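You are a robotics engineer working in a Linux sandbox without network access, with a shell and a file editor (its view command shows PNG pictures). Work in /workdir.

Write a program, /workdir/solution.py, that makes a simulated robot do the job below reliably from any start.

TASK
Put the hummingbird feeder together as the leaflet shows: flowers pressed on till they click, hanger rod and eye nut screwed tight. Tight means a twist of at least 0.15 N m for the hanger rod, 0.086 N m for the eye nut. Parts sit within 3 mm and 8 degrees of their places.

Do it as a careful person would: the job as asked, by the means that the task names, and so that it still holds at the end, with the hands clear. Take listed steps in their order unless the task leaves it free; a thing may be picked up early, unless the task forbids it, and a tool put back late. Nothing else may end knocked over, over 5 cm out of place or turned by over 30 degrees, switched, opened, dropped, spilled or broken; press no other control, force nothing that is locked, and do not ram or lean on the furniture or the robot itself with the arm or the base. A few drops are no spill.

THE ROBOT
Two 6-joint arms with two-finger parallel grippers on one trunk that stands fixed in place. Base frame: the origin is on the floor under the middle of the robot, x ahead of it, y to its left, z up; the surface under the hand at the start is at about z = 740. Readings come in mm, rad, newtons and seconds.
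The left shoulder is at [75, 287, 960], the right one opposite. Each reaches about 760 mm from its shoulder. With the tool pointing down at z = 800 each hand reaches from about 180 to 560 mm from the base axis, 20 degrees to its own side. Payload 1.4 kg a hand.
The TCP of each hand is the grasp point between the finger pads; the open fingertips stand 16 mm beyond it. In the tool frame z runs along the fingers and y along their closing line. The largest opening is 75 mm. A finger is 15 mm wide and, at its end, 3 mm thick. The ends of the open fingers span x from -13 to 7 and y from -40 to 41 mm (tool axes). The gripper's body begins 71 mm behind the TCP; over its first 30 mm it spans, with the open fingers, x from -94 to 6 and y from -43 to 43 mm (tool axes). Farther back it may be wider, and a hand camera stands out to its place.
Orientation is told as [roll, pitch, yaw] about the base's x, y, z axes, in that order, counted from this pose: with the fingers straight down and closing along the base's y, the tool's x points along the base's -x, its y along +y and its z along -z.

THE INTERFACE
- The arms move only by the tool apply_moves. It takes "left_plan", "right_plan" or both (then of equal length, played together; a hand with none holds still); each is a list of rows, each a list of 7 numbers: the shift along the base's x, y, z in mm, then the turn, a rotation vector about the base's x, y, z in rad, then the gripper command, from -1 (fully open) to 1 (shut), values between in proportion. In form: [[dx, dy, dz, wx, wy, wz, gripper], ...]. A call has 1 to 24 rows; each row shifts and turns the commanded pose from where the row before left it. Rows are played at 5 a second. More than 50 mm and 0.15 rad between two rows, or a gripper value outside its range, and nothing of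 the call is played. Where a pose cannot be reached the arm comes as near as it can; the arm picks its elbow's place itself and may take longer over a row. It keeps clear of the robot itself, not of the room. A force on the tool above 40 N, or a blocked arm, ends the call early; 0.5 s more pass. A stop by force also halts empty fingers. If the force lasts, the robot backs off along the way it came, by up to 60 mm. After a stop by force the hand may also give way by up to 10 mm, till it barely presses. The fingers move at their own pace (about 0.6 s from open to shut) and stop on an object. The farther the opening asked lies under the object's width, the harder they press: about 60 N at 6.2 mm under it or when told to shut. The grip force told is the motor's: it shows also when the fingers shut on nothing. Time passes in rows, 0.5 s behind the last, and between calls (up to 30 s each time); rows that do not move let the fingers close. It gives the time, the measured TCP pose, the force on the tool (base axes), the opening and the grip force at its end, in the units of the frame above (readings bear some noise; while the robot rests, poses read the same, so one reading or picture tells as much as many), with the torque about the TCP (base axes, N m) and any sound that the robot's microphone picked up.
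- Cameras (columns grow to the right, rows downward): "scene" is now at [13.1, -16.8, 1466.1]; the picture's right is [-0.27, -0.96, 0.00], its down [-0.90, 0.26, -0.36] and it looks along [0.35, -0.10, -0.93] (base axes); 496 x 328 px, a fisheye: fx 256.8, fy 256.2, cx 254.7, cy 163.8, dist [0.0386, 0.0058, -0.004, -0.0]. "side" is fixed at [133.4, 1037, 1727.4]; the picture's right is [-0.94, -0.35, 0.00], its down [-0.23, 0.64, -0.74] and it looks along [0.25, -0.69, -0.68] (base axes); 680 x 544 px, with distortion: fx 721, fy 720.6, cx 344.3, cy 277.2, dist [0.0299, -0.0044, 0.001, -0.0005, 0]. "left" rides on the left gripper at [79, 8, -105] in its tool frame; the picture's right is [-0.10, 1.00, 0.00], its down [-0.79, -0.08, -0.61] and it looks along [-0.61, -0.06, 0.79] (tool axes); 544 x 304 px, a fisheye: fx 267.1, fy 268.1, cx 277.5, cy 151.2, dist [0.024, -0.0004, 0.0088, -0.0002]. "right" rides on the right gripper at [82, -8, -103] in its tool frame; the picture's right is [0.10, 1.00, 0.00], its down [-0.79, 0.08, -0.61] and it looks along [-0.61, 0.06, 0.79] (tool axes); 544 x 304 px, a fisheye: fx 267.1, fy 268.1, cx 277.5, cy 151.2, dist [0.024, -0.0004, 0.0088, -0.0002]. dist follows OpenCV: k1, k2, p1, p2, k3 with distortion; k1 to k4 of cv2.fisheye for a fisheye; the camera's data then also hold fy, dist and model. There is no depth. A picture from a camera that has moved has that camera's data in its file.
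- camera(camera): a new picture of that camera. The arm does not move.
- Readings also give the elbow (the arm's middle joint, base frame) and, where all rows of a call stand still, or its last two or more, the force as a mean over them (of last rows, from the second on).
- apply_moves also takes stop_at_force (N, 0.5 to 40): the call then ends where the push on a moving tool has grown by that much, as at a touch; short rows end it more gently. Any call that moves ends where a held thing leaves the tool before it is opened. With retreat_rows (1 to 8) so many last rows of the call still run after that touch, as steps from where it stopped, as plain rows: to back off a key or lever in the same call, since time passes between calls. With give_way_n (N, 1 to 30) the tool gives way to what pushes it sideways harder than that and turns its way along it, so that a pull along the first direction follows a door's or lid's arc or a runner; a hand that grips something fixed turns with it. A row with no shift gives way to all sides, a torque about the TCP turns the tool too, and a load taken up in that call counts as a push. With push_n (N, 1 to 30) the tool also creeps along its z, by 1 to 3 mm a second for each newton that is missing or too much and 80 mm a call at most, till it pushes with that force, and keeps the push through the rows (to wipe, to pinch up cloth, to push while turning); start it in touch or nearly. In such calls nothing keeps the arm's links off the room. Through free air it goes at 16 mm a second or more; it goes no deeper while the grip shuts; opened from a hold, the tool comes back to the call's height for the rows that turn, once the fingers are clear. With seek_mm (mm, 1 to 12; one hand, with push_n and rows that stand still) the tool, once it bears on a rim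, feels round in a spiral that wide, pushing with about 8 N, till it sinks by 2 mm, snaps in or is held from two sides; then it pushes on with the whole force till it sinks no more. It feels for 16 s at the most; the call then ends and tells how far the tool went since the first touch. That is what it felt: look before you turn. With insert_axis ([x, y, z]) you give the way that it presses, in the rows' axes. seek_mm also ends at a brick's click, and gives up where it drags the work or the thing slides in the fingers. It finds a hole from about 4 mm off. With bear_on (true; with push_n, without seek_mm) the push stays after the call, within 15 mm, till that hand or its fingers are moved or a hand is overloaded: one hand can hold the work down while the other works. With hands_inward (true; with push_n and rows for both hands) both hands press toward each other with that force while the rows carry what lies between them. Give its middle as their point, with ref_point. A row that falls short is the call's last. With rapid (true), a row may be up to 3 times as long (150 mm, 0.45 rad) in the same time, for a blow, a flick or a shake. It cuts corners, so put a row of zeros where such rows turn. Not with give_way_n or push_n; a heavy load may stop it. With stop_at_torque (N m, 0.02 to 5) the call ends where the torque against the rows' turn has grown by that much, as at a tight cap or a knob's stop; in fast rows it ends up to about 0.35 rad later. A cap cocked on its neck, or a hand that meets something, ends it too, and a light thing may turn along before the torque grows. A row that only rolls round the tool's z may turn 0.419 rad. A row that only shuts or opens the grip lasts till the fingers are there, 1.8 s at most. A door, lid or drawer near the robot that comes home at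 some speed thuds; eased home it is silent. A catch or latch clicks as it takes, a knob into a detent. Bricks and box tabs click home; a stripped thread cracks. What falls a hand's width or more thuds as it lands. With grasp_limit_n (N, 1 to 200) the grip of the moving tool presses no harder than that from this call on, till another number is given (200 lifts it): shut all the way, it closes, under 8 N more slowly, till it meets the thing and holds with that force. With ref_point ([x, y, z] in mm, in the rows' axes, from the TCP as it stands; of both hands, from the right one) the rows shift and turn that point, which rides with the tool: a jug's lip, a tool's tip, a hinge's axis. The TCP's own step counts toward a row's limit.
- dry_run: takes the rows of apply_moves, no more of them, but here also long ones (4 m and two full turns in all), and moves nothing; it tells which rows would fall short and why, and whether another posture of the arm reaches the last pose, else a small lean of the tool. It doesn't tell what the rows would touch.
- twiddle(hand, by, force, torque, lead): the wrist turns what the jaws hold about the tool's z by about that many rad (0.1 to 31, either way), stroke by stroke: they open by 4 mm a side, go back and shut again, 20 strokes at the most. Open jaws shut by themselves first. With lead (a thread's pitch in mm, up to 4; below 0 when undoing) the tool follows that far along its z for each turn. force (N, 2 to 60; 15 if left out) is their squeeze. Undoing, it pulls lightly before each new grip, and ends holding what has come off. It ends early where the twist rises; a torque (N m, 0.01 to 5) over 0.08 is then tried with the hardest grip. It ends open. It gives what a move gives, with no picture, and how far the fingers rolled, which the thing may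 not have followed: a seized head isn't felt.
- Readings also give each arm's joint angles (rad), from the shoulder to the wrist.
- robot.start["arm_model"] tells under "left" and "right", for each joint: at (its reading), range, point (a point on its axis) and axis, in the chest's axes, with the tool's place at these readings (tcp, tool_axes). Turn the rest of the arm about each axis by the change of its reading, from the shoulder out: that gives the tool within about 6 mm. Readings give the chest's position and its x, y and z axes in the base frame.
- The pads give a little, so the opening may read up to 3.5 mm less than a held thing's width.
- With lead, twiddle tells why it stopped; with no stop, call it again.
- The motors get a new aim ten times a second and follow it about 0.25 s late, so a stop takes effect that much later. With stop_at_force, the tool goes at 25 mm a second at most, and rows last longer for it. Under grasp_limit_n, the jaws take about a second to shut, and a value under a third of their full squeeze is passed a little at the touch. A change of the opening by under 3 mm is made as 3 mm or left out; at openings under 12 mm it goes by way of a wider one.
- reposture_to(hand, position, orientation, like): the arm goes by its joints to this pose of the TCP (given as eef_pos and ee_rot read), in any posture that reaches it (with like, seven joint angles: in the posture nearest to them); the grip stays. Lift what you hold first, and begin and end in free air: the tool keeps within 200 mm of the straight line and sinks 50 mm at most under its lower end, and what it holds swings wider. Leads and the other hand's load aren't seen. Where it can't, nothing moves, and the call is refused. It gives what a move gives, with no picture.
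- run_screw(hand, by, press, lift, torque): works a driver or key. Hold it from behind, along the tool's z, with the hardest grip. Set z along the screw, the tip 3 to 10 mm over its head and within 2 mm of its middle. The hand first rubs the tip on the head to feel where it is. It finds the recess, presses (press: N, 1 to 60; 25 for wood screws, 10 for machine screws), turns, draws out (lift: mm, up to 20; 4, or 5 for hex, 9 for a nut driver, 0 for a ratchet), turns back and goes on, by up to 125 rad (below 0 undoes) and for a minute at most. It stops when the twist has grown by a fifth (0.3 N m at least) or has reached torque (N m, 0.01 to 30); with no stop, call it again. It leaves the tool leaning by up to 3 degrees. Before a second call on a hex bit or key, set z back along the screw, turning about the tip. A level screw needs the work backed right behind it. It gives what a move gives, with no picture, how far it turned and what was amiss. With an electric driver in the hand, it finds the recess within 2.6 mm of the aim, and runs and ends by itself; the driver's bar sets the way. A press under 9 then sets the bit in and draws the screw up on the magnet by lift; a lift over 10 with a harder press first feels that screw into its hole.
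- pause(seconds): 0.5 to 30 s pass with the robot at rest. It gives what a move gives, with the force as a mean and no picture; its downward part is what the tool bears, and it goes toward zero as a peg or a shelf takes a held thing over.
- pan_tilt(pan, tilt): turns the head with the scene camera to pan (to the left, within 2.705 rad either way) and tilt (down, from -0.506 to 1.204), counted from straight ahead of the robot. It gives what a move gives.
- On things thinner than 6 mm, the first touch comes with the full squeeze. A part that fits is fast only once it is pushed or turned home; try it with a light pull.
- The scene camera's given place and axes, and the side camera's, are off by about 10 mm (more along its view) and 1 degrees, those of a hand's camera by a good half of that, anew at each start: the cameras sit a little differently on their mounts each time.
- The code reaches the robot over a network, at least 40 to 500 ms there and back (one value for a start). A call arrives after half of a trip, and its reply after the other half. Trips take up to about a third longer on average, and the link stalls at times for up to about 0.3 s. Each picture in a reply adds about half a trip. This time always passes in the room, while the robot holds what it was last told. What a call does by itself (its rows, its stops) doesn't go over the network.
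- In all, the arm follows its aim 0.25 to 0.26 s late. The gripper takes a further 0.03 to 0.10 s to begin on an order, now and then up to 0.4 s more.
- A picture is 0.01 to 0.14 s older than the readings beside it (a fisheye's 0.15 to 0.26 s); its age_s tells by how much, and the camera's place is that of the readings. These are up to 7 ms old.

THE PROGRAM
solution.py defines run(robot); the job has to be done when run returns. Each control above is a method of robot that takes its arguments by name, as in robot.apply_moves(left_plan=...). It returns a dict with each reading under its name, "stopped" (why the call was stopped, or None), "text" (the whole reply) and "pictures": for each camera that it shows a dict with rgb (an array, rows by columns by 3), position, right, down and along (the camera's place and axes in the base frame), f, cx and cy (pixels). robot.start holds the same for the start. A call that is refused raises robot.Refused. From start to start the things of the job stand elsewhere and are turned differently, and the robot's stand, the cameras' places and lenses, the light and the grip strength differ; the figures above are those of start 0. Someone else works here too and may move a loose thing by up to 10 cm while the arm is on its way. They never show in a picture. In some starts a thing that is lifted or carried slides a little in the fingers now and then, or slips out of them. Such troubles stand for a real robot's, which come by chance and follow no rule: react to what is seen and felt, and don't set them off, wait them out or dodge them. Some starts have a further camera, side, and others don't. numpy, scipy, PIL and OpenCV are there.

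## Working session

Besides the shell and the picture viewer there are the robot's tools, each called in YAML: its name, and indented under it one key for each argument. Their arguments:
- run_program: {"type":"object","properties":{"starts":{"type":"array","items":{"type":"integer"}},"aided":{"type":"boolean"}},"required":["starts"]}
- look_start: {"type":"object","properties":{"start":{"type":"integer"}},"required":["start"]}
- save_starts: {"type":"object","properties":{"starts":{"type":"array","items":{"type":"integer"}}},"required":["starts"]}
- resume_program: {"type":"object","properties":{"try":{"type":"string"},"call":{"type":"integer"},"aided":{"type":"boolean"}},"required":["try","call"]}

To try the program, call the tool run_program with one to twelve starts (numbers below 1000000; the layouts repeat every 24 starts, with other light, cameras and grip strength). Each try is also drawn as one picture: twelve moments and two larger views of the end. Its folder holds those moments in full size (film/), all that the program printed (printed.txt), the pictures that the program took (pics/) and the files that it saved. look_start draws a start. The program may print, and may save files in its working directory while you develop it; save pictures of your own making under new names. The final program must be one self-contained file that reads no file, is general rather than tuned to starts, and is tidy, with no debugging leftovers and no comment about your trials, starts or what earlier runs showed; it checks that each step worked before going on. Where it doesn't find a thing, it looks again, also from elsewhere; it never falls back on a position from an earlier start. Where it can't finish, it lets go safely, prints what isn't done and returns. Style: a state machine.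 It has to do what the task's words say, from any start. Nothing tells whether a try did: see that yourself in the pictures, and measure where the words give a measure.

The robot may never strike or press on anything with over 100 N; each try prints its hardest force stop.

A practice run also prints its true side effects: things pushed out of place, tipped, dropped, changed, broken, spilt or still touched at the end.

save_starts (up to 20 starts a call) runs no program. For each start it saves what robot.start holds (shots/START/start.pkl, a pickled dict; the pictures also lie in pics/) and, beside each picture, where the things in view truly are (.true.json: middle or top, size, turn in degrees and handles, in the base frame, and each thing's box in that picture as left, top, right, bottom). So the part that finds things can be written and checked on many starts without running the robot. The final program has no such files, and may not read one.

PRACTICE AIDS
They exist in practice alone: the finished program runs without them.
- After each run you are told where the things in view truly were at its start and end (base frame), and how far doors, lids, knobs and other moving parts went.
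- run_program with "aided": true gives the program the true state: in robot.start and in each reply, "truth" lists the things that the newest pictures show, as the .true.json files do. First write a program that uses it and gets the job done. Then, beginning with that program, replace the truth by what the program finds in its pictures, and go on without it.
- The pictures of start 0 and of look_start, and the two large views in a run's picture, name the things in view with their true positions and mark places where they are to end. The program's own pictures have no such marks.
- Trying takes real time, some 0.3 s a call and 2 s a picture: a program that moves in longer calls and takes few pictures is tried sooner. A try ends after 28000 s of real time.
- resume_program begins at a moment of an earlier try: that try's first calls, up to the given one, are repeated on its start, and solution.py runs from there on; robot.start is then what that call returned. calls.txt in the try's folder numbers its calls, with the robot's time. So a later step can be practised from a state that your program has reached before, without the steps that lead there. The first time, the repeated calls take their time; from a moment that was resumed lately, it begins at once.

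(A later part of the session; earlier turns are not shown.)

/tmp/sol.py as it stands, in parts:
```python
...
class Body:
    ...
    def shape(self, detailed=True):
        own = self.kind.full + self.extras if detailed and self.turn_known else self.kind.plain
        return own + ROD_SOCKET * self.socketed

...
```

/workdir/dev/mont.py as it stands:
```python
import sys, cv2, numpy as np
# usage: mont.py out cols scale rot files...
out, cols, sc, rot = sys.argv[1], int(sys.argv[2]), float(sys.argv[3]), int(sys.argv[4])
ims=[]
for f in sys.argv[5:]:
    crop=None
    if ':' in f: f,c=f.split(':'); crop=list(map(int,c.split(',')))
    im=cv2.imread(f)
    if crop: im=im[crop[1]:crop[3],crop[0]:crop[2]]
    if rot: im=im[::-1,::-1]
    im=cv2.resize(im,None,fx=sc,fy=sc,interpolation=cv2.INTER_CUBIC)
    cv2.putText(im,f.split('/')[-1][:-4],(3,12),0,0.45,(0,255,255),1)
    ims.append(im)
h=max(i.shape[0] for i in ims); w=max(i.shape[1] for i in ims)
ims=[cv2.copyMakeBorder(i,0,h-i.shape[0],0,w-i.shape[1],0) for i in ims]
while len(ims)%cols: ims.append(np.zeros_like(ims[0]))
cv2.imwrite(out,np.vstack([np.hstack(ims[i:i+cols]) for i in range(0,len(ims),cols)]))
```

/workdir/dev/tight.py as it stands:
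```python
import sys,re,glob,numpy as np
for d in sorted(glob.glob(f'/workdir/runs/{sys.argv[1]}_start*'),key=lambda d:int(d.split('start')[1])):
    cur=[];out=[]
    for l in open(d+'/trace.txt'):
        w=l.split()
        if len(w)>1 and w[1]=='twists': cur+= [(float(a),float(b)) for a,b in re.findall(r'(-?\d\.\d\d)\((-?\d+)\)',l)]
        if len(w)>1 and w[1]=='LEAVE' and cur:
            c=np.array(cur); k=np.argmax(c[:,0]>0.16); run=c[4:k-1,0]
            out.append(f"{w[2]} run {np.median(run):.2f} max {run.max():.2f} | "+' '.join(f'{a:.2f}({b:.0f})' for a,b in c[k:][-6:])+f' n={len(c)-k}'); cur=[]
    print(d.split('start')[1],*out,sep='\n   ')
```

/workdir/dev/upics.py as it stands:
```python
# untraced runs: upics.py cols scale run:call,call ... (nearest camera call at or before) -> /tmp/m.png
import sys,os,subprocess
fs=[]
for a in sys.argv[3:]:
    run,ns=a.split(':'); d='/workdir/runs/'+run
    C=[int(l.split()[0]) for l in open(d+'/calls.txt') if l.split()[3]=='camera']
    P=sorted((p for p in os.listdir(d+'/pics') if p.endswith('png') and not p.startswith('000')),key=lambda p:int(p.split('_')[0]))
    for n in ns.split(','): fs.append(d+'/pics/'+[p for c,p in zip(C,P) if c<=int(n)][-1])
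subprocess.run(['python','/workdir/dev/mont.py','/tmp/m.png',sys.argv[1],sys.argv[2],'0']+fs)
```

run_program:
  starts: [424,425,426,427,428,429,430,431,432,433,434,435]

```text
start 424: the program ran to its end; ended at 1487 s after 750 calls; force stops 0; side effects: none; picture: runs/046_start424/film.png
truly, at the start (base frame, mm): nectar dish middle [589.0, 186.0, 776.0], turned -1.0 degrees; perch ring middle [367.0, 303.0, 750.0], turned 72.0 degrees; feeder cover middle [324.0, -290.0, 752.0], turned -93.0 degrees; rain guard middle [465.0, 568.0, 757.0], turned 91.0 degrees; ant moat middle [415.0, -129.0, 752.0], turned 63.0 degrees; feeding flower middle [568.0, -180.0, 749.0], turned -4.0 degrees; feeding flower middle [442.0, 23.0, 749.0], turned -43.0 degrees; feeding flower middle [589.0, -43.0, 749.0], turned -40.0 degrees; feeding flower middle [436.0, -283.0, 749.0], turned -141.0 degrees; feeding flower middle [500.0, -246.0, 749.0], turned 77.0 degrees; hanger rod middle [645.0, 362.0, 797.0], turned -59.0 degrees; eye nut middle [721.0, 505.0, 748.0], turned -160.0 degrees; drilled block middle [660.0, 336.0, 746.0], turned -59.0 degrees
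truly, at the end (base frame, mm): nectar dish middle [310.0, 90.0, 776.0], turned -118.0 degrees; perch ring middle [311.0, 89.0, 774.0], turned -49.0 degrees; feeder cover middle [310.0, 89.0, 788.0], turned -125.0 degrees; rain guard middle [311.0, 90.0, 853.0], turned 23.0 degrees; ant moat middle [311.0, 90.0, 881.0], turned -55.0 degrees; feeding flower middle [274.0, 115.0, 794.0], turned -150.0 degrees; feeding flower middle [354.0, 90.0, 794.0], turned -98.0 degrees; feeding flower middle [323.0, 131.0, 794.0], turned -93.0 degrees; feeding flower middle [324.0, 48.0, 794.0], turned -122.0 degrees; feeding flower middle [275.0, 63.0, 794.0], turned 20.0 degrees; hanger rod middle [310.0, 90.0, 852.0], turned -100.0 degrees; eye nut middle [310.0, 90.0, 918.0], turned -176.0 degrees
The feeder is put together.

start 425: the program ran to its end; ended at 1468 s after 763 calls; force stops 0; side effects: none; picture: runs/046_start425/film.png
truly, at the start (base frame, mm): nectar dish middle [494.0, 109.0, 776.0], turned 88.0 degrees; perch ring middle [469.0, 332.0, 750.0], turned -112.0 degrees; feeder cover middle [440.0, -118.0, 752.0], turned -98.0 degrees; rain guard middle [391.0, 588.0, 757.0], turned 0.0 degrees; ant moat middle [512.0, -288.0, 752.0], turned 109.0 degrees; feeding flower middle [310.0, -318.0, 749.0], turned -150.0 degrees; feeding flower middle [620.0, 0.0, 749.0], turned 6.0 degrees; feeding flower middle [605.0, -106.0, 749.0], turned 113.0 degrees; feeding flower middle [314.0, -196.0, 749.0], turned -144.0 degrees; feeding flower middle [419.0, -309.0, 749.0], turned -24.0 degrees; hanger rod middle [708.0, 414.0, 797.0], turned -50.0 degrees; eye nut middle [638.0, 140.0, 748.0], turned 89.0 degrees
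truly, at the end (base frame, mm): nectar dish middle [298.0, 34.0, 776.0], turned 6.0 degrees; perch ring middle [299.0, 35.0, 774.0], turned 148.0 degrees; feeder cover middle [298.0, 34.0, 788.0], turned -131.0 degrees; rain guard middle [298.0, 34.0, 853.0], turned -130.0 degrees; ant moat middle [298.0, 34.0, 881.0], turned 68.0 degrees; feeding flower middle [260.0, 12.0, 794.0], turned 156.0 degrees; feeding flower middle [315.0, 75.0, 794.0], turned -41.0 degrees; feeding flower middle [265.0, 64.0, 794.0], turned 125.0 degrees; feeding flower middle [342.0, 30.0, 794.0], turned 107.0 degrees; feeding flower middle [307.0, -9.0, 794.0], turned -9.0 degrees; hanger rod middle [298.0, 34.0, 852.0], turned -64.0 degrees; eye nut middle [298.0, 34.0, 918.0], turned -161.0 degrees
The feeder is put together.

start 426: the program ran to its end; ended at 1615 s after 842 calls; force stops 0; side effects: none; picture: runs/046_start426/film.png
truly, at the start (base frame, mm): nectar dish middle [503.0, 58.0, 776.0], turned -86.0 degrees; perch ring middle [414.0, 283.0, 750.0], turned 166.0 degrees; feeder cover middle [418.0, -119.0, 752.0], turned -73.0 degrees; rain guard middle [596.0, 529.0, 757.0], turned -97.0 degrees; ant moat middle [773.0, -252.0, 752.0], turned 119.0 degrees; feeding flower middle [699.0, -391.0, 749.0], turned 147.0 degrees; feeding flower middle [415.0, -284.0, 749.0], turned -19.0 degrees; feeding flower middle [588.0, -128.0, 749.0], turned -132.0 degrees; feeding flower middle [528.0, -280.0, 749.0], turned 175.0 degrees; feeding flower middle [559.0, -361.0, 749.0], turned 91.0 degrees; hanger rod middle [697.0, 402.0, 797.0], turned -92.0 degrees; eye nut middle [579.0, 246.0, 748.0], turned 45.0 degrees
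truly, at the end (base frame, mm): nectar dish middle [294.0, 49.0, 776.0], turned 163.0 degrees; perch ring middle [294.0, 49.0, 774.0], turned 38.0 degrees; feeder cover middle [293.0, 49.0, 788.0], turned -141.0 degrees; rain guard middle [294.0, 50.0, 853.0], turned 147.0 degrees; ant moat middle [293.0, 49.0, 881.0], turned 73.0 degrees; feeding flower middle [252.0, 34.0, 794.0], turned 92.0 degrees; feeding flower middle [336.0, 38.0, 794.0], turned -104.0 degrees; feeding flower middle [295.0, 5.0, 794.0], turned -162.0 degrees; feeding flower middle [317.0, 86.0, 794.0], turned 138.0 degrees; feeding flower middle [266.0, 84.0, 794.0], turned 114.0 degrees; hanger rod middle [294.0, 49.0, 852.0], turned -140.0 degrees; eye nut middle [294.0, 49.0, 918.0], turned -177.0 degrees
The feeder is put together.

start 427: the program ran to its end; ended at 1654 s after 740 calls; force stops 0; side effects: none; picture: runs/046_start427/film.png
truly, at the start (base frame, mm): nectar dish middle [418.0, -261.0, 776.0], turned -134.0 degrees; perch ring middle [543.0, -103.0, 750.0], turned -133.0 degrees; feeder cover middle [288.0, -362.0, 752.0], turned 51.0 degrees; rain guard middle [617.0, 110.0, 757.0], turned -50.0 degrees; ant moat middle [144.0, -607.0, 752.0], turned -116.0 degrees; feeding flower middle [224.0, -464.0, 749.0], turned -130.0 degrees; feeding flower middle [433.0, -420.0, 749.0], turned 116.0 degrees; feeding flower middle [244.0, -518.0, 749.0], turned 129.0 degrees; feeding flower middle [59.0, -636.0, 749.0], turned -28.0 degrees; feeding flower middle [427.0, -672.0, 749.0], turned -170.0 degrees; hanger rod middle [772.0, -153.0, 797.0], turned -118.0 degrees; eye nut middle [567.0, -324.0, 748.0], turned -126.0 degrees
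truly, at the end (base frame, mm): nectar dish middle [326.0, -3.0, 776.0], turned -166.0 degrees; perch ring middle [325.0, -3.0, 774.0], turned 148.0 degrees; feeder cover middle [327.0, -2.0, 788.0], turned 42.0 degrees; rain guard middle [326.0, -3.0, 853.0], turned 156.0 degrees; ant moat middle [327.0, -3.0, 881.0], turned -14.0 degrees; feeding flower middle [367.0, 16.0, 794.0], turned 69.0 degrees; feeding flower middle [283.0, 7.0, 794.0], turned 84.0 degrees; feeding flower middle [356.0, -35.0, 794.0], turned 97.0 degrees; feeding flower middle [305.0, -40.0, 794.0], turned 121.0 degrees; hanger rod middle [326.0, -3.0, 852.0], turned -49.0 degrees; eye nut middle [326.0, -3.0, 918.0], turned -64.0 degrees
The feeder is put together.

start 428: the program ran to its end; ended at 1593 s after 810 calls; force stops 0; side effects: none; picture: runs/046_start428/film.png
truly, at the start (base frame, mm): nectar dish middle [573.0, -4.0, 776.0], turned -105.0 degrees; perch ring middle [504.0, 201.0, 750.0], turned -88.0 degrees; feeder cover middle [495.0, -199.0, 752.0], turned -101.0 degrees; rain guard middle [495.0, 417.0, 757.0], turned 25.0 degrees; ant moat middle [513.0, -379.0, 752.0], turned 130.0 degrees; feeding flower middle [646.0, -154.0, 749.0], turned -64.0 degrees; feeding flower middle [306.0, -225.0, 749.0], turned -68.0 degrees; feeding flower middle [530.0, -453.0, 749.0], turned 119.0 degrees; feeding flower middle [622.0, -430.0, 749.0], turned 165.0 degrees; feeding flower middle [346.0, 13.0, 749.0], turned 88.0 degrees; hanger rod middle [644.0, 415.0, 797.0], turned -84.0 degrees; eye nut middle [321.0, 150.0, 748.0], turned 19.0 degrees
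truly, at the end (base frame, mm): nectar dish middle [298.0, -1.0, 776.0], turned -178.0 degrees; perch ring middle [299.0, 0.0, 774.0], turned 156.0 degrees; feeder cover middle [298.0, 0.0, 788.0], turned -159.0 degrees; rain guard middle [298.0, 0.0, 853.0], turned -157.0 degrees; ant moat middle [299.0, -1.0, 881.0], turned 142.0 degrees; feeding flower middle [282.0, 41.0, 794.0], turned -83.0 degrees; feeding flower middle [335.0, -24.0, 794.0], turned 171.0 degrees; feeding flower middle [254.0, -2.0, 794.0], turned 4.0 degrees; feeding flower middle [287.0, -43.0, 794.0], turned 170.0 degrees; feeding flower middle [332.0, 28.0, 794.0], turned -16.0 degrees; hanger rod middle [298.0, -1.0, 852.0], turned -140.0 degrees; eye nut middle [298.0, -1.0, 918.0], turned -78.0 degrees
The feeder is put together.

start 429: the program ran to its end; ended at 1714 s after 821 calls; force stops 0; side effects: none; picture: runs/046_start429/film.png
truly, at the start (base frame, mm): nectar dish middle [470.0, 111.0, 776.0], turned -94.0 degrees; perch ring middle [388.0, 344.0, 750.0], turned -93.0 degrees; feeder cover middle [246.0, 12.0, 752.0], turned -3.0 degrees; rain guard middle [470.0, 558.0, 757.0], turned 116.0 degrees; ant moat middle [402.0, -395.0, 752.0], turned 26.0 degrees; feeding flower middle [762.0, -144.0, 749.0], turned -28.0 degrees; feeding flower middle [352.0, -6.0, 749.0], turned 51.0 degrees; feeding flower middle [603.0, -199.0, 749.0], turned -27.0 degrees; feeding flower middle [528.0, -249.0, 749.0], turned -161.0 degrees; feeding flower middle [498.0, -144.0, 749.0], turned -64.0 degrees; hanger rod middle [638.0, 499.0, 797.0], turned -54.0 degrees; eye nut middle [646.0, 324.0, 748.0], turned -134.0 degrees
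truly, at the end (base frame, mm): nectar dish middle [308.0, -4.0, 776.0], turned -153.0 degrees; perch ring middle [309.0, -3.0, 774.0], turned 176.0 degrees; feeder cover middle [307.0, -4.0, 788.0], turned -50.0 degrees; rain guard middle [308.0, -3.0, 853.0], turned -153.0 degrees; ant moat middle [307.0, -3.0, 881.0], turned 15.0 degrees; feeding flower middle [273.0, -32.0, 794.0], turned -80.0 degrees; feeding flower middle [324.0, -44.0, 794.0], turned 26.0 degrees; feeding flower middle [270.0, 19.0, 794.0], turned 19.0 degrees; feeding flower middle [317.0, 39.0, 794.0], turned -152.0 degrees; feeding flower middle [351.0, 0.0, 794.0], turned 13.0 degrees; hanger rod middle [308.0, -4.0, 852.0], turned -52.0 degrees; eye nut middle [308.0, -4.0, 918.0], turned -161.0 degrees
The feeder is put together.

start 430: the program ran to its end; ended at 1766 s after 763 calls; force stops 0; side effects: none; picture: runs/046_start430/film.png
truly, at the start (base frame, mm): nectar dish middle [481.0, -128.0, 776.0], turned -176.0 degrees; perch ring middle [481.0, 185.0, 750.0], turned -82.0 degrees; feeder cover middle [502.0, -504.0, 752.0], turned -163.0 degrees; rain guard middle [561.0, 421.0, 757.0], turned -156.0 degrees; ant moat middle [419.0, -346.0, 752.0], turned -45.0 degrees; feeding flower middle [351.0, -158.0, 749.0], turned -23.0 degrees; feeding flower middle [559.0, -260.0, 749.0], turned 162.0 degrees; feeding flower middle [597.0, -113.0, 749.0], turned 37.0 degrees; feeding flower middle [247.0, -368.0, 749.0], turned 73.0 degrees; feeding flower middle [548.0, -324.0, 749.0], turned 105.0 degrees; hanger rod middle [680.0, 212.0, 797.0], turned -93.0 degrees; eye nut middle [457.0, 21.0, 748.0], turned 137.0 degrees
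truly, at the end (base frame, mm): nectar dish middle [296.0, 85.0, 776.0], turned 133.0 degrees; perch ring middle [297.0, 86.0, 774.0], turned 179.0 degrees; feeder cover middle [295.0, 86.0, 788.0], turned -116.0 degrees; rain guard middle [296.0, 85.0, 853.0], turned -177.0 degrees; ant moat middle [296.0, 85.0, 881.0], turned -126.0 degrees; feeding flower middle [339.0, 93.0, 794.0], turned -117.0 degrees; feeding flower middle [256.0, 105.0, 794.0], turned 168.0 degrees; feeding flower middle [302.0, 129.0, 794.0], turned 8.0 degrees; feeding flower middle [265.0, 54.0, 794.0], turned 86.0 degrees; feeding flower middle [316.0, 47.0, 794.0], turned -180.0 degrees; hanger rod middle [296.0, 85.0, 852.0], turned -119.0 degrees; eye nut middle [296.0, 85.0, 918.0], turned 178.0 degrees
The feeder is put together.

start 431: the program ran to its end; ended at 1523 s after 788 calls; force stops 0; side effects: none; picture: runs/046_start431/film.png
truly, at the start (base frame, mm): nectar dish middle [349.0, 83.0, 776.0], turned -18.0 degrees; perch ring middle [469.0, 319.0, 750.0], turned -68.0 degrees; feeder cover middle [295.0, -291.0, 752.0], turned -176.0 degrees; rain guard middle [462.0, 553.0, 757.0], turned 162.0 degrees; ant moat middle [517.0, 35.0, 752.0], turned -89.0 degrees; feeding flower middle [407.0, -101.0, 749.0], turned 84.0 degrees; feeding flower middle [571.0, -75.0, 749.0], turned 111.0 degrees; feeding flower middle [534.0, 137.0, 749.0], turned 175.0 degrees; feeding flower middle [467.0, -209.0, 749.0], turned -17.0 degrees; feeding flower middle [647.0, -118.0, 749.0], turned -40.0 degrees; hanger rod middle [714.0, 427.0, 797.0], turned -63.0 degrees; eye nut middle [675.0, 540.0, 748.0], turned -61.0 degrees
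truly, at the end (base frame, mm): nectar dish middle [310.0, 25.0, 776.0], turned -123.0 degrees; perch ring middle [311.0, 26.0, 774.0], turned 146.0 degrees; feeder cover middle [310.0, 25.0, 788.0], turned 134.0 degrees; rain guard middle [310.0, 25.0, 853.0], turned 44.0 degrees; ant moat middle [309.0, 25.0, 881.0], turned -44.0 degrees; feeding flower middle [349.0, 5.0, 794.0], turned -50.0 degrees; feeding flower middle [267.0, 19.0, 794.0], turned 1.0 degrees; feeding flower middle [342.0, 56.0, 794.0], turned 151.0 degrees; feeding flower middle [291.0, 65.0, 794.0], turned -24.0 degrees; feeding flower middle [303.0, -18.0, 794.0], turned -69.0 degrees; hanger rod middle [310.0, 25.0, 852.0], turned -115.0 degrees; eye nut middle [310.0, 25.0, 918.0], turned 2.0 degrees
Trouble: stopped in row 9 (left hand): the held thing left the tool; the commanded pose is now the measured one.
The feeder is put together.

start 432: the program ran to its end; ended at 1510 s after 747 calls; force stops 0; side effects: none; picture: runs/046_start432/film.png
truly, at the start (base frame, mm): nectar dish middle [528.0, -49.0, 776.0], turned -84.0 degrees; perch ring middle [460.0, 187.0, 750.0], turned -101.0 degrees; feeder cover middle [519.0, -503.0, 752.0], turned 17.0 degrees; rain guard middle [398.0, 409.0, 757.0], turned 158.0 degrees; ant moat middle [481.0, -171.0, 752.0], turned 84.0 degrees; feeding flower middle [400.0, -182.0, 749.0], turned 77.0 degrees; feeding flower middle [460.0, -284.0, 749.0], turned 69.0 degrees; feeding flower middle [537.0, -340.0, 749.0], turned -39.0 degrees; feeding flower middle [379.0, -302.0, 749.0], turned 66.0 degrees; feeding flower middle [697.0, -261.0, 749.0], turned 22.0 degrees; hanger rod middle [659.0, 346.0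, 797.0], turned -86.0 degrees; eye nut middle [539.0, 400.0, 748.0], turned 129.0 degrees
truly, at the end (base frame, mm): nectar dish middle [306.0, 0.0, 776.0], turned -94.0 degrees; perch ring middle [307.0, 1.0, 774.0], turned -153.0 degrees; feeder cover middle [306.0, 0.0, 788.0], turned -15.0 degrees; rain guard middle [306.0, 1.0, 853.0], turned 89.0 degrees; ant moat middle [306.0, 0.0, 881.0], turned 78.0 degrees; feeding flower middle [343.0, -24.0, 794.0], turned 113.0 degrees; feeding flower middle [289.0, 40.0, 794.0], turned 90.0 degrees; feeding flower middle [262.0, -3.0, 794.0], turned -40.0 degrees; feeding flower middle [340.0, 27.0, 794.0], turned 31.0 degrees; feeding flower middle [294.0, -43.0, 794.0], turned 13.0 degrees; hanger rod middle [306.0, 0.0, 852.0], turned -82.0 degrees; eye nut middle [306.0, 0.0, 918.0], turned -172.0 degrees
Trouble: stopped in row 9 (left hand): the held thing left the tool; the commanded pose is now the measured one.
The feeder is put together.

start 433: the program ran to its end; ended at 1645 s after 828 calls; force stops 0; side effects: none; picture: runs/046_start433/film.png
truly, at the start (base frame, mm): nectar dish middle [487.0, 57.0, 776.0], turned -96.0 degrees; perch ring middle [435.0, 281.0, 750.0], turned -110.0 degrees; feeder cover middle [301.0, 2.0, 752.0], turned 68.0 degrees; rain guard middle [389.0, 542.0, 757.0], turned 70.0 degrees; ant moat middle [665.0, 32.0, 752.0], turned 4.0 degrees; feeding flower middle [686.0, -98.0, 749.0], turned -149.0 degrees; feeding flower middle [563.0, -468.0, 749.0], turned -2.0 degrees; feeding flower middle [406.0, -196.0, 749.0], turned 28.0 degrees; feeding flower middle [568.0, -247.0, 749.0], turned 92.0 degrees; feeding flower middle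 [482.0, -131.0, 749.0], turned -115.0 degrees; hanger rod middle [606.0, 478.0, 797.0], turned -87.0 degrees; eye nut middle [652.0, 269.0, 748.0], turned 70.0 degrees; drilled block middle [607.0, 448.0, 746.0], turned -87.0 degrees
truly, at the end (base frame, mm): nectar dish middle [305.0, -11.0, 776.0], turned 143.0 degrees; perch ring middle [306.0, -11.0, 774.0], turned 146.0 degrees; feeder cover middle [305.0, -11.0, 788.0], turned -29.0 degrees; rain guard middle [306.0, -11.0, 853.0], turned -153.0 degrees; ant moat middle [306.0, -11.0, 881.0], turned 3.0 degrees; feeding flower middle [300.0, 33.0, 794.0], turned -170.0 degrees; feeding flower middle [262.0, -2.0, 794.0], turned -84.0 degrees; feeding flower middle [283.0, -49.0, 794.0], turned -19.0 degrees; feeding flower middle [345.0, 8.0, 794.0], turned 124.0 degrees; feeding flower middle [335.0, -43.0, 794.0], turned 104.0 degrees; hanger rod middle [305.0, -11.0, 852.0], turned -150.0 degrees; eye nut middle [305.0, -11.0, 918.0], turned 180.0 degrees
Trouble: the perch ring is not to be seen where it should be.
The feeder is put together.

start 434: the program ran to its end; ended at 1501 s after 773 calls; force stops 0; side effects: none; picture: runs/046_start434/film.png
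truly, at the start (base frame, mm): nectar dish middle [561.0, -19.0, 776.0], turned -95.0 degrees; perch ring middle [471.0, 242.0, 750.0], turned -97.0 degrees; feeder cover middle [341.0, 4.0, 752.0], turned -167.0 degrees; rain guard middle [421.0, 502.0, 757.0], turned 104.0 degrees; ant moat middle [497.0, -314.0, 752.0], turned -178.0 degrees; feeding flower middle [246.0, -156.0, 749.0], turned 54.0 degrees; feeding flower middle [393.0, -248.0, 749.0], turned 80.0 degrees; feeding flower middle [657.0, -170.0, 749.0], turned -164.0 degrees; feeding flower middle [585.0, -231.0, 749.0], turned -113.0 degrees; feeding flower middle [453.0, -457.0, 749.0], turned -98.0 degrees; hanger rod middle [659.0, 377.0, 797.0], turned -78.0 degrees; eye nut middle [661.0, 185.0, 748.0], turned -46.0 degrees
truly, at the end (base frame, mm): nectar dish middle [306.0, 3.0, 776.0], turned -140.0 degrees; perch ring middle [307.0, 4.0, 774.0], turned -177.0 degrees; feeder cover middle [306.0, 4.0, 788.0], turned 124.0 degrees; rain guard middle [307.0, 3.0, 853.0], turned 69.0 degrees; ant moat middle [306.0, 3.0, 881.0], turned 158.0 degrees; feeding flower middle [340.0, -24.0, 794.0], turned 52.0 degrees; feeding flower middle [342.0, 28.0, 794.0], turned 16.0 degrees; feeding flower middle [262.0, 5.0, 794.0], turned 109.0 degrees; feeding flower middle [294.0, 46.0, 794.0], turned 3.0 degrees; feeding flower middle [291.0, -38.0, 794.0], turned -103.0 degrees; hanger rod middle [306.0, 3.0, 852.0], turned -94.0 degrees; eye nut middle [306.0, 3.0, 918.0], turned -169.0 degrees
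Trouble: stopped in row 8 (left hand): the held thing left the tool; the commanded pose is now the measured one.
The feeder is put together.

start 435: the program ran to its end; ended at 1537 s after 784 calls; force stops 0; side effects: none; picture: runs/046_start435/film.png
truly, at the start (base frame, mm): nectar dish middle [435.0, -14.0, 776.0], turned 148.0 degrees; perch ring middle [457.0, 215.0, 750.0], turned -90.0 degrees; feeder cover middle [483.0, -263.0, 752.0], turned -159.0 degrees; rain guard middle [411.0, 457.0, 757.0], turned 66.0 degrees; ant moat middle [660.0, -163.0, 752.0], turned -50.0 degrees; feeding flower middle [366.0, -414.0, 749.0], turned 44.0 degrees; feeding flower middle [659.0, -296.0, 749.0], turned 67.0 degrees; feeding flower middle [678.0, -49.0, 749.0], turned 177.0 degrees; feeding flower middle [568.0, -398.0, 749.0], turned -103.0 degrees; feeding flower middle [304.0, -238.0, 749.0], turned 169.0 degrees; hanger rod middle [652.0, 368.0, 797.0], turned -60.0 degrees; eye nut middle [646.0, 53.0, 748.0], turned -70.0 degrees
truly, at the end (base frame, mm): nectar dish middle [301.0, 5.0, 776.0], turned 84.0 degrees; perch ring middle [303.0, 5.0, 774.0], turned 173.0 degrees; feeder cover middle [301.0, 5.0, 788.0], turned 171.0 degrees; rain guard middle [301.0, 5.0, 853.0], turned -107.0 degrees; ant moat middle [301.0, 4.0, 881.0], turned -82.0 degrees; feeding flower middle [308.0, 49.0, 794.0], turned 58.0 degrees; feeding flower middle [262.0, 25.0, 794.0], turned 9.0 degrees; feeding flower middle [345.0, 12.0, 794.0], turned 79.0 degrees; feeding flower middle [270.0, -26.0, 794.0], turned -37.0 degrees; feeding flower middle [321.0, -34.0, 794.0], turned -179.0 degrees; hanger rod middle [301.0, 5.0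, 852.0], turned -95.0 degrees; eye nut middle [301.0, 5.0, 918.0], turned -72.0 degrees
The feeder is put together.
```

```bash
cd /workdir; python - <<'E'
import cv2,glob,numpy as np
rows=[]
for s in range(424,436):
    f=sorted(glob.glob(f'runs/046_start{s}/film/*.png'))
    a=cv2.imread(sorted(p for p in glob.glob(f'runs/046_start{s}/pics/*_scene.png') if '/000_' not in p)[-1]); b=cv2.imread(f[-1])
    b=cv2.resize(b,a.shape[1::-1]); x=30 if s!=427 else 130; y=70 if s!=427 else 30
    im=np.hstack([a[y:y+160,x:x+190],b[y:y+160,x:x+190]]); im=cv2.resize(im,None,fx=1.3,fy=1.3); cv2.putText(im,str(s),(4,20),0,.7,(0,0,255),2); rows.append(im)
cv2.imwrite('/tmp/blocks046.png',np.vstack([np.hstack(rows[i:i+3]) for i in range(0,12,3)]))
E
grep -c pan_tilt runs/046_*/calls.txt | tr '\n' ' '; grep -h -v -E "apply_moves$|camera$|reposture_to$|pan_tilt$" runs/046_start43[1-4]/calls.txt | head
```

```text
runs/046_start424/calls.txt:2 runs/046_start425/calls.txt:2 runs/046_start426/calls.txt:2 runs/046_start427/calls.txt:2 runs/046_start428/calls.txt:2 runs/046_start429/calls.txt:2 runs/046_start430/calls.txt:2 runs/046_start431/calls.txt:3 runs/046_start432/calls.txt:2 runs/046_start433/calls.txt:2 runs/046_start434/calls.txt:2 runs/046_start435/calls.txt:2 
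```

View /tmp/blocks046.png

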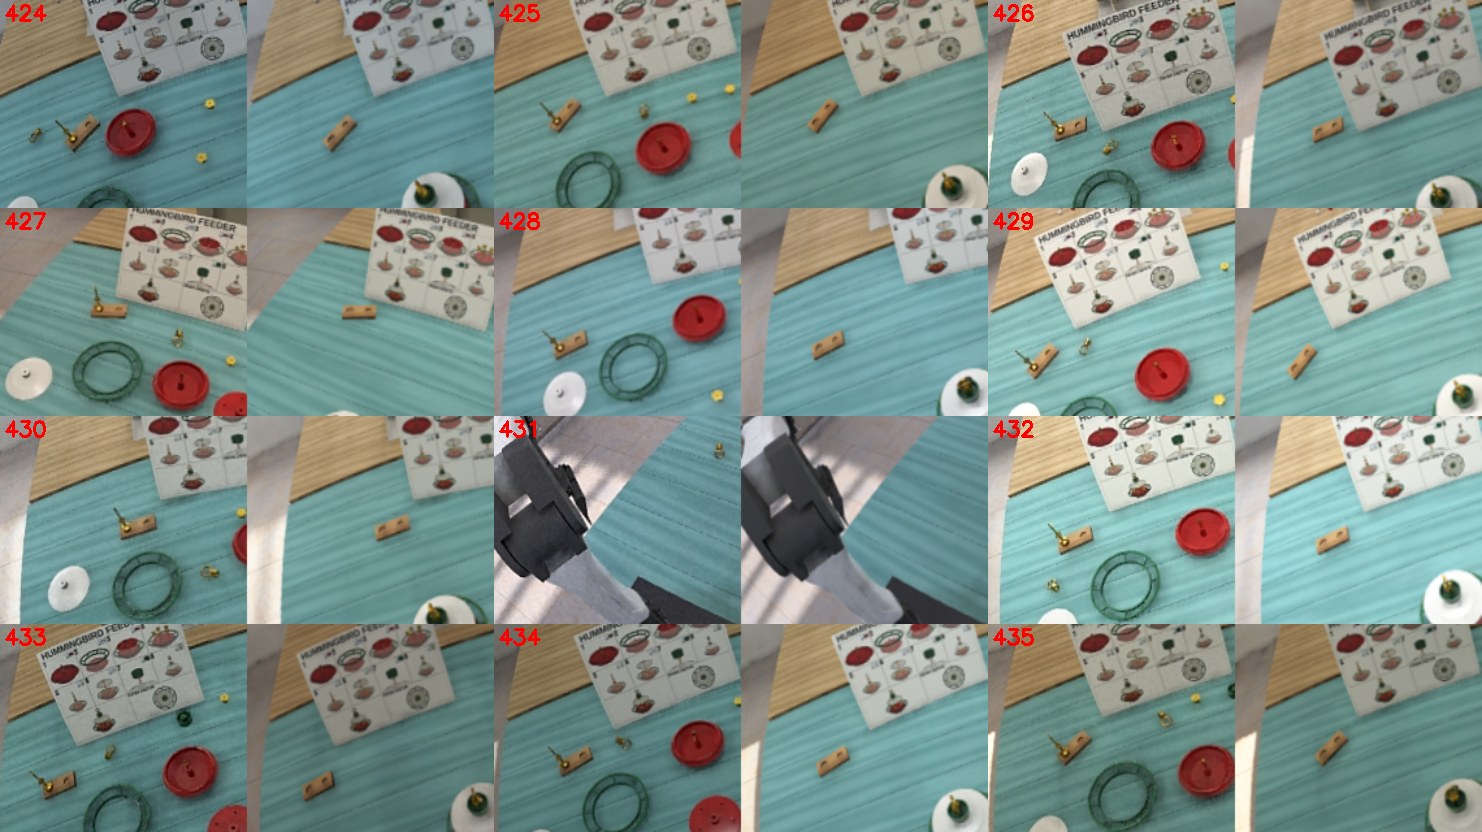

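View /workdir/runs/046_start427/film.png

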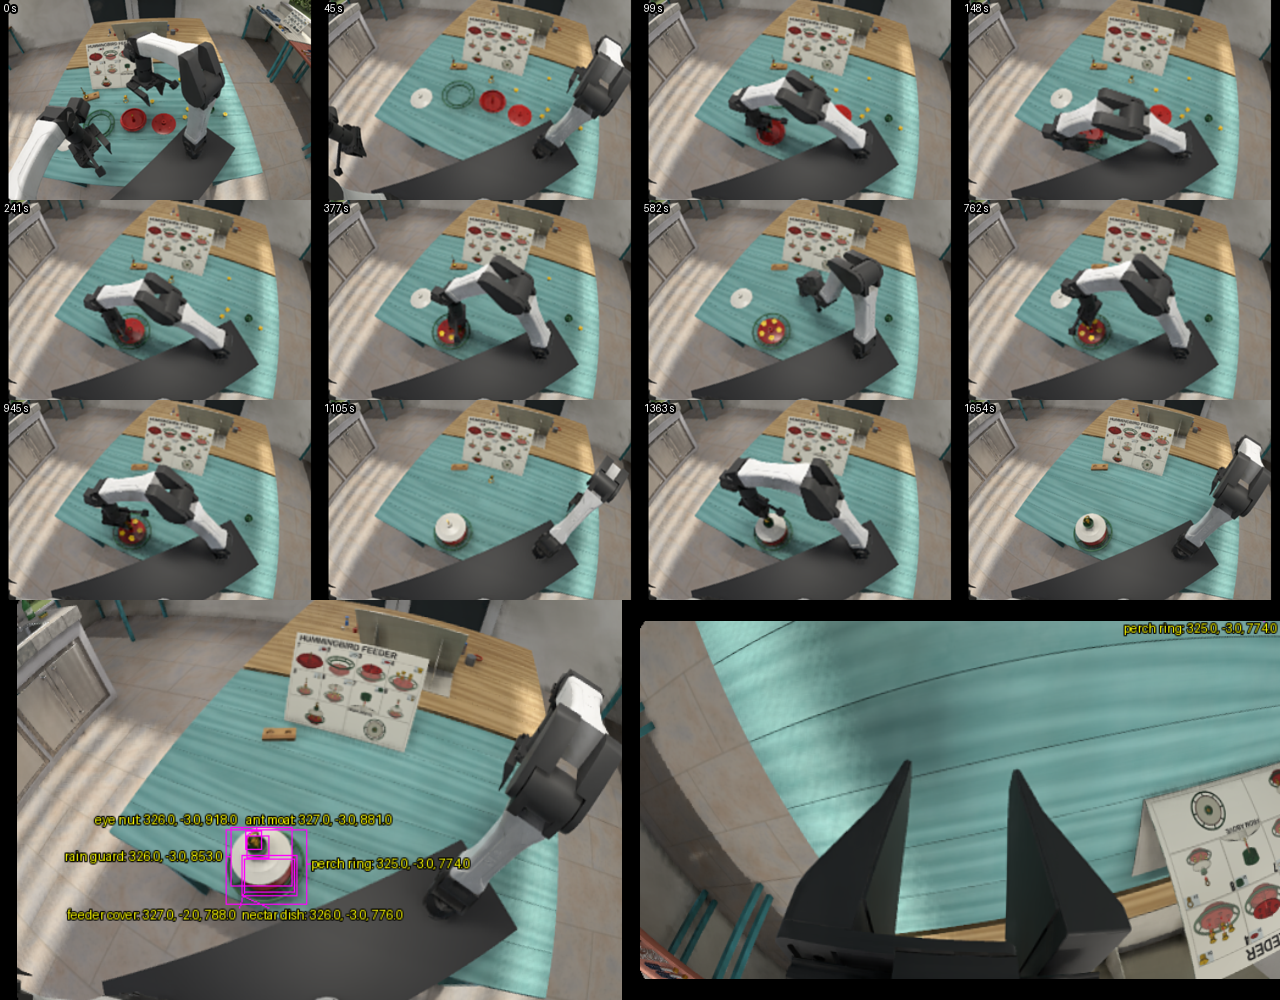

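```bash
cd /workdir && python - <<'E'
import subprocess,cv2,glob,numpy as np
# a drop = reposture right after an apply_moves, followed by push, fingers, (raise), camera
args=[]
for s in (431,432,434):
    C=[l.split() for l in open(f'runs/046_start{s}/calls.txt')]; k=''.join(c[3][0] for c in C); t=[float(c[1]) for c in C]
    import re
    for m in re.finditer('(?=c[a]{1,3}raa+c)',k):
        i=k.index('r',m.start()); e=k.index('c',i)
        print(s,C[i][0],t[i],k[m.start():e+1],np.diff(t[i-1:e+1]).round(1))
E
```

```text
431 565 1045.2 caraaac [0.7 1.6 1.8 2.8 0. ]
432 575 1123.8 caraaac [0.8 1.6 1.6 2.8 0.2]
```

```bash
cd /workdir && python - <<'E'
import re,numpy as np
for s in (431,432,434):
    C=[l.split() for l in open(f'runs/046_start{s}/calls.txt')]; k=''.join(c[3][0] for c in C); t=[float(c[1]) for c in C]
    print(s,[(C[m.start()][0],k[m.start()-4:m.start()+5],np.diff(t[m.start():m.start()+3]).round(1).tolist()) for m in re.finditer('r',k) if 5<m.start()<len(k)-6 and k[m.start()+1:m.start()+3]=='aa' and max(np.diff(t[m.start():m.start()+3]))<2.2])
E
```

```text
431 [('565', 'aacaraaac', [1.6, 1.8])]
432 [('575', 'aacaraaac', [1.6, 1.6])]
434 [('511', 'aaaaraaac', [1.5, 1.8])]
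```

```bash
cd /workdir && N=$(awk '$2>60 && $2<260 && $4=="camera"{printf "%s,",$1}' runs/046_start433/calls.txt | sed 's/,$//'); python dev/upics.py 6 0.46 046_start431:565,569 046_start432:575,579 046_start434:511,515 046_start433:$(echo $N | cut -d, -f12-29); python - <<'E'
import cv2,glob,numpy as np
d='/workdir/runs/046_start431'; sc=sorted(p for p in glob.glob(d+'/pics/*_scene.png'))
a=cv2.imread(sc[1]); c=cv2.imread(sc[-1]); b=cv2.resize(cv2.imread(sorted(glob.glob(d+'/film/*.png'))[-1]),(496,328))
m=cv2.imread('/tmp/m.png'); r=np.zeros((328,m.shape[1],3),np.uint8); r[:,:1488]=np.hstack([a,c,b]); cv2.imwrite('/tmp/m.png',np.vstack([m,r]))
E
```

```text
(no output)
```

View /tmp/m.png

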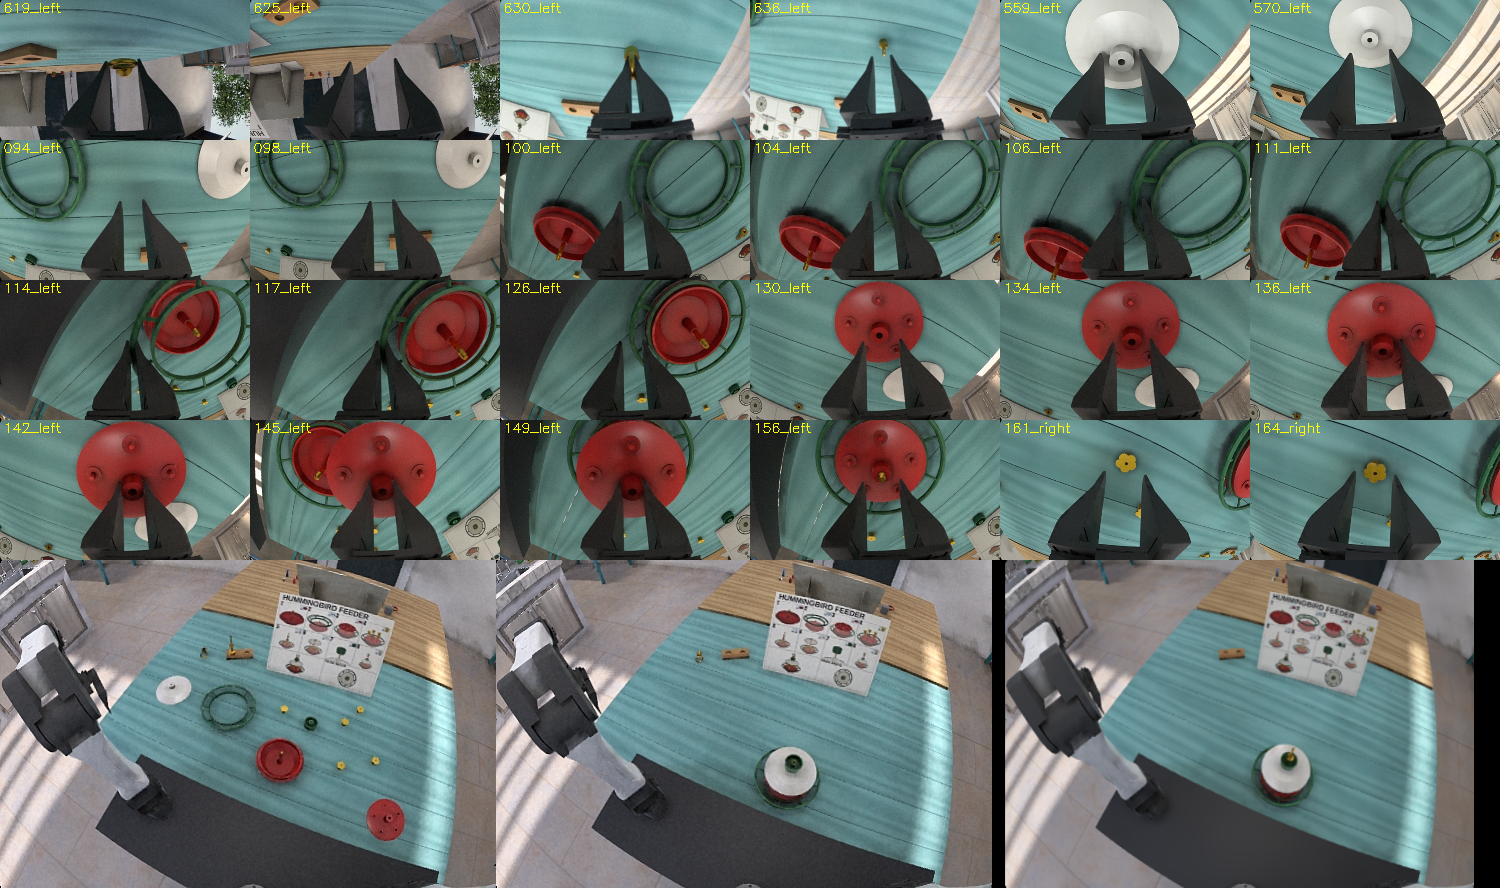

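```bash
cd /workdir; md5sum solution.py; python dev/tight.py 045 | cut -c1-140 | head -22
```

```text
691ae73699959c96b5921840a236f682  solution.py
100
   rod run 0.06 max 0.11 | 0.27(9) 0.30(17) 0.36(19) n=3
   nut run 0.05 max 0.11 | 0.18(8) 0.22(11) 0.25(12) n=3
111
   rod run 0.05 max 0.09 | 0.22(10) 0.17(15) 0.32(18) 0.31(19) n=4
   nut run 0.04 max 0.07 | 0.19(8) 0.24(13) 0.18(12) 0.20(13) 0.28(15) n=5
126
   rod run 0.07 max 0.11 | 0.22(8) 0.27(17) 0.41(20) 0.38(20) n=4
   nut run 0.06 max 0.10 | 0.23(7) 0.20(10) 0.23(11) n=3
127
   rod run 0.05 max 0.13 | 0.20(8) 0.38(21) 0.24(20) 0.11(20) 0.29(20) n=5
   nut run 0.05 max 0.09 | 0.18(8) 0.25(11) 0.25(11) n=3
129
   rod run 0.07 max 0.11 | 0.22(9) 0.33(16) 0.37(17) n=3
   nut run 0.06 max 0.10 | 0.21(8) 0.19(10) 0.26(13) n=3
135
   rod run 0.05 max 0.09 | 0.21(8) 0.30(18) 0.30(18) n=3
   nut run 0.04 max 0.11 | 0.17(10) 0.19(12) 0.23(14) 0.27(12) n=4
138
   rod run 0.05 max 0.11 | 0.20(9) 0.28(17) 0.23(17) 0.14(15) 0.25(16) 0.28(18) n=6
   nut run 0.04 max 0.08 | 0.26(8) 0.23(11) n=2
142
```

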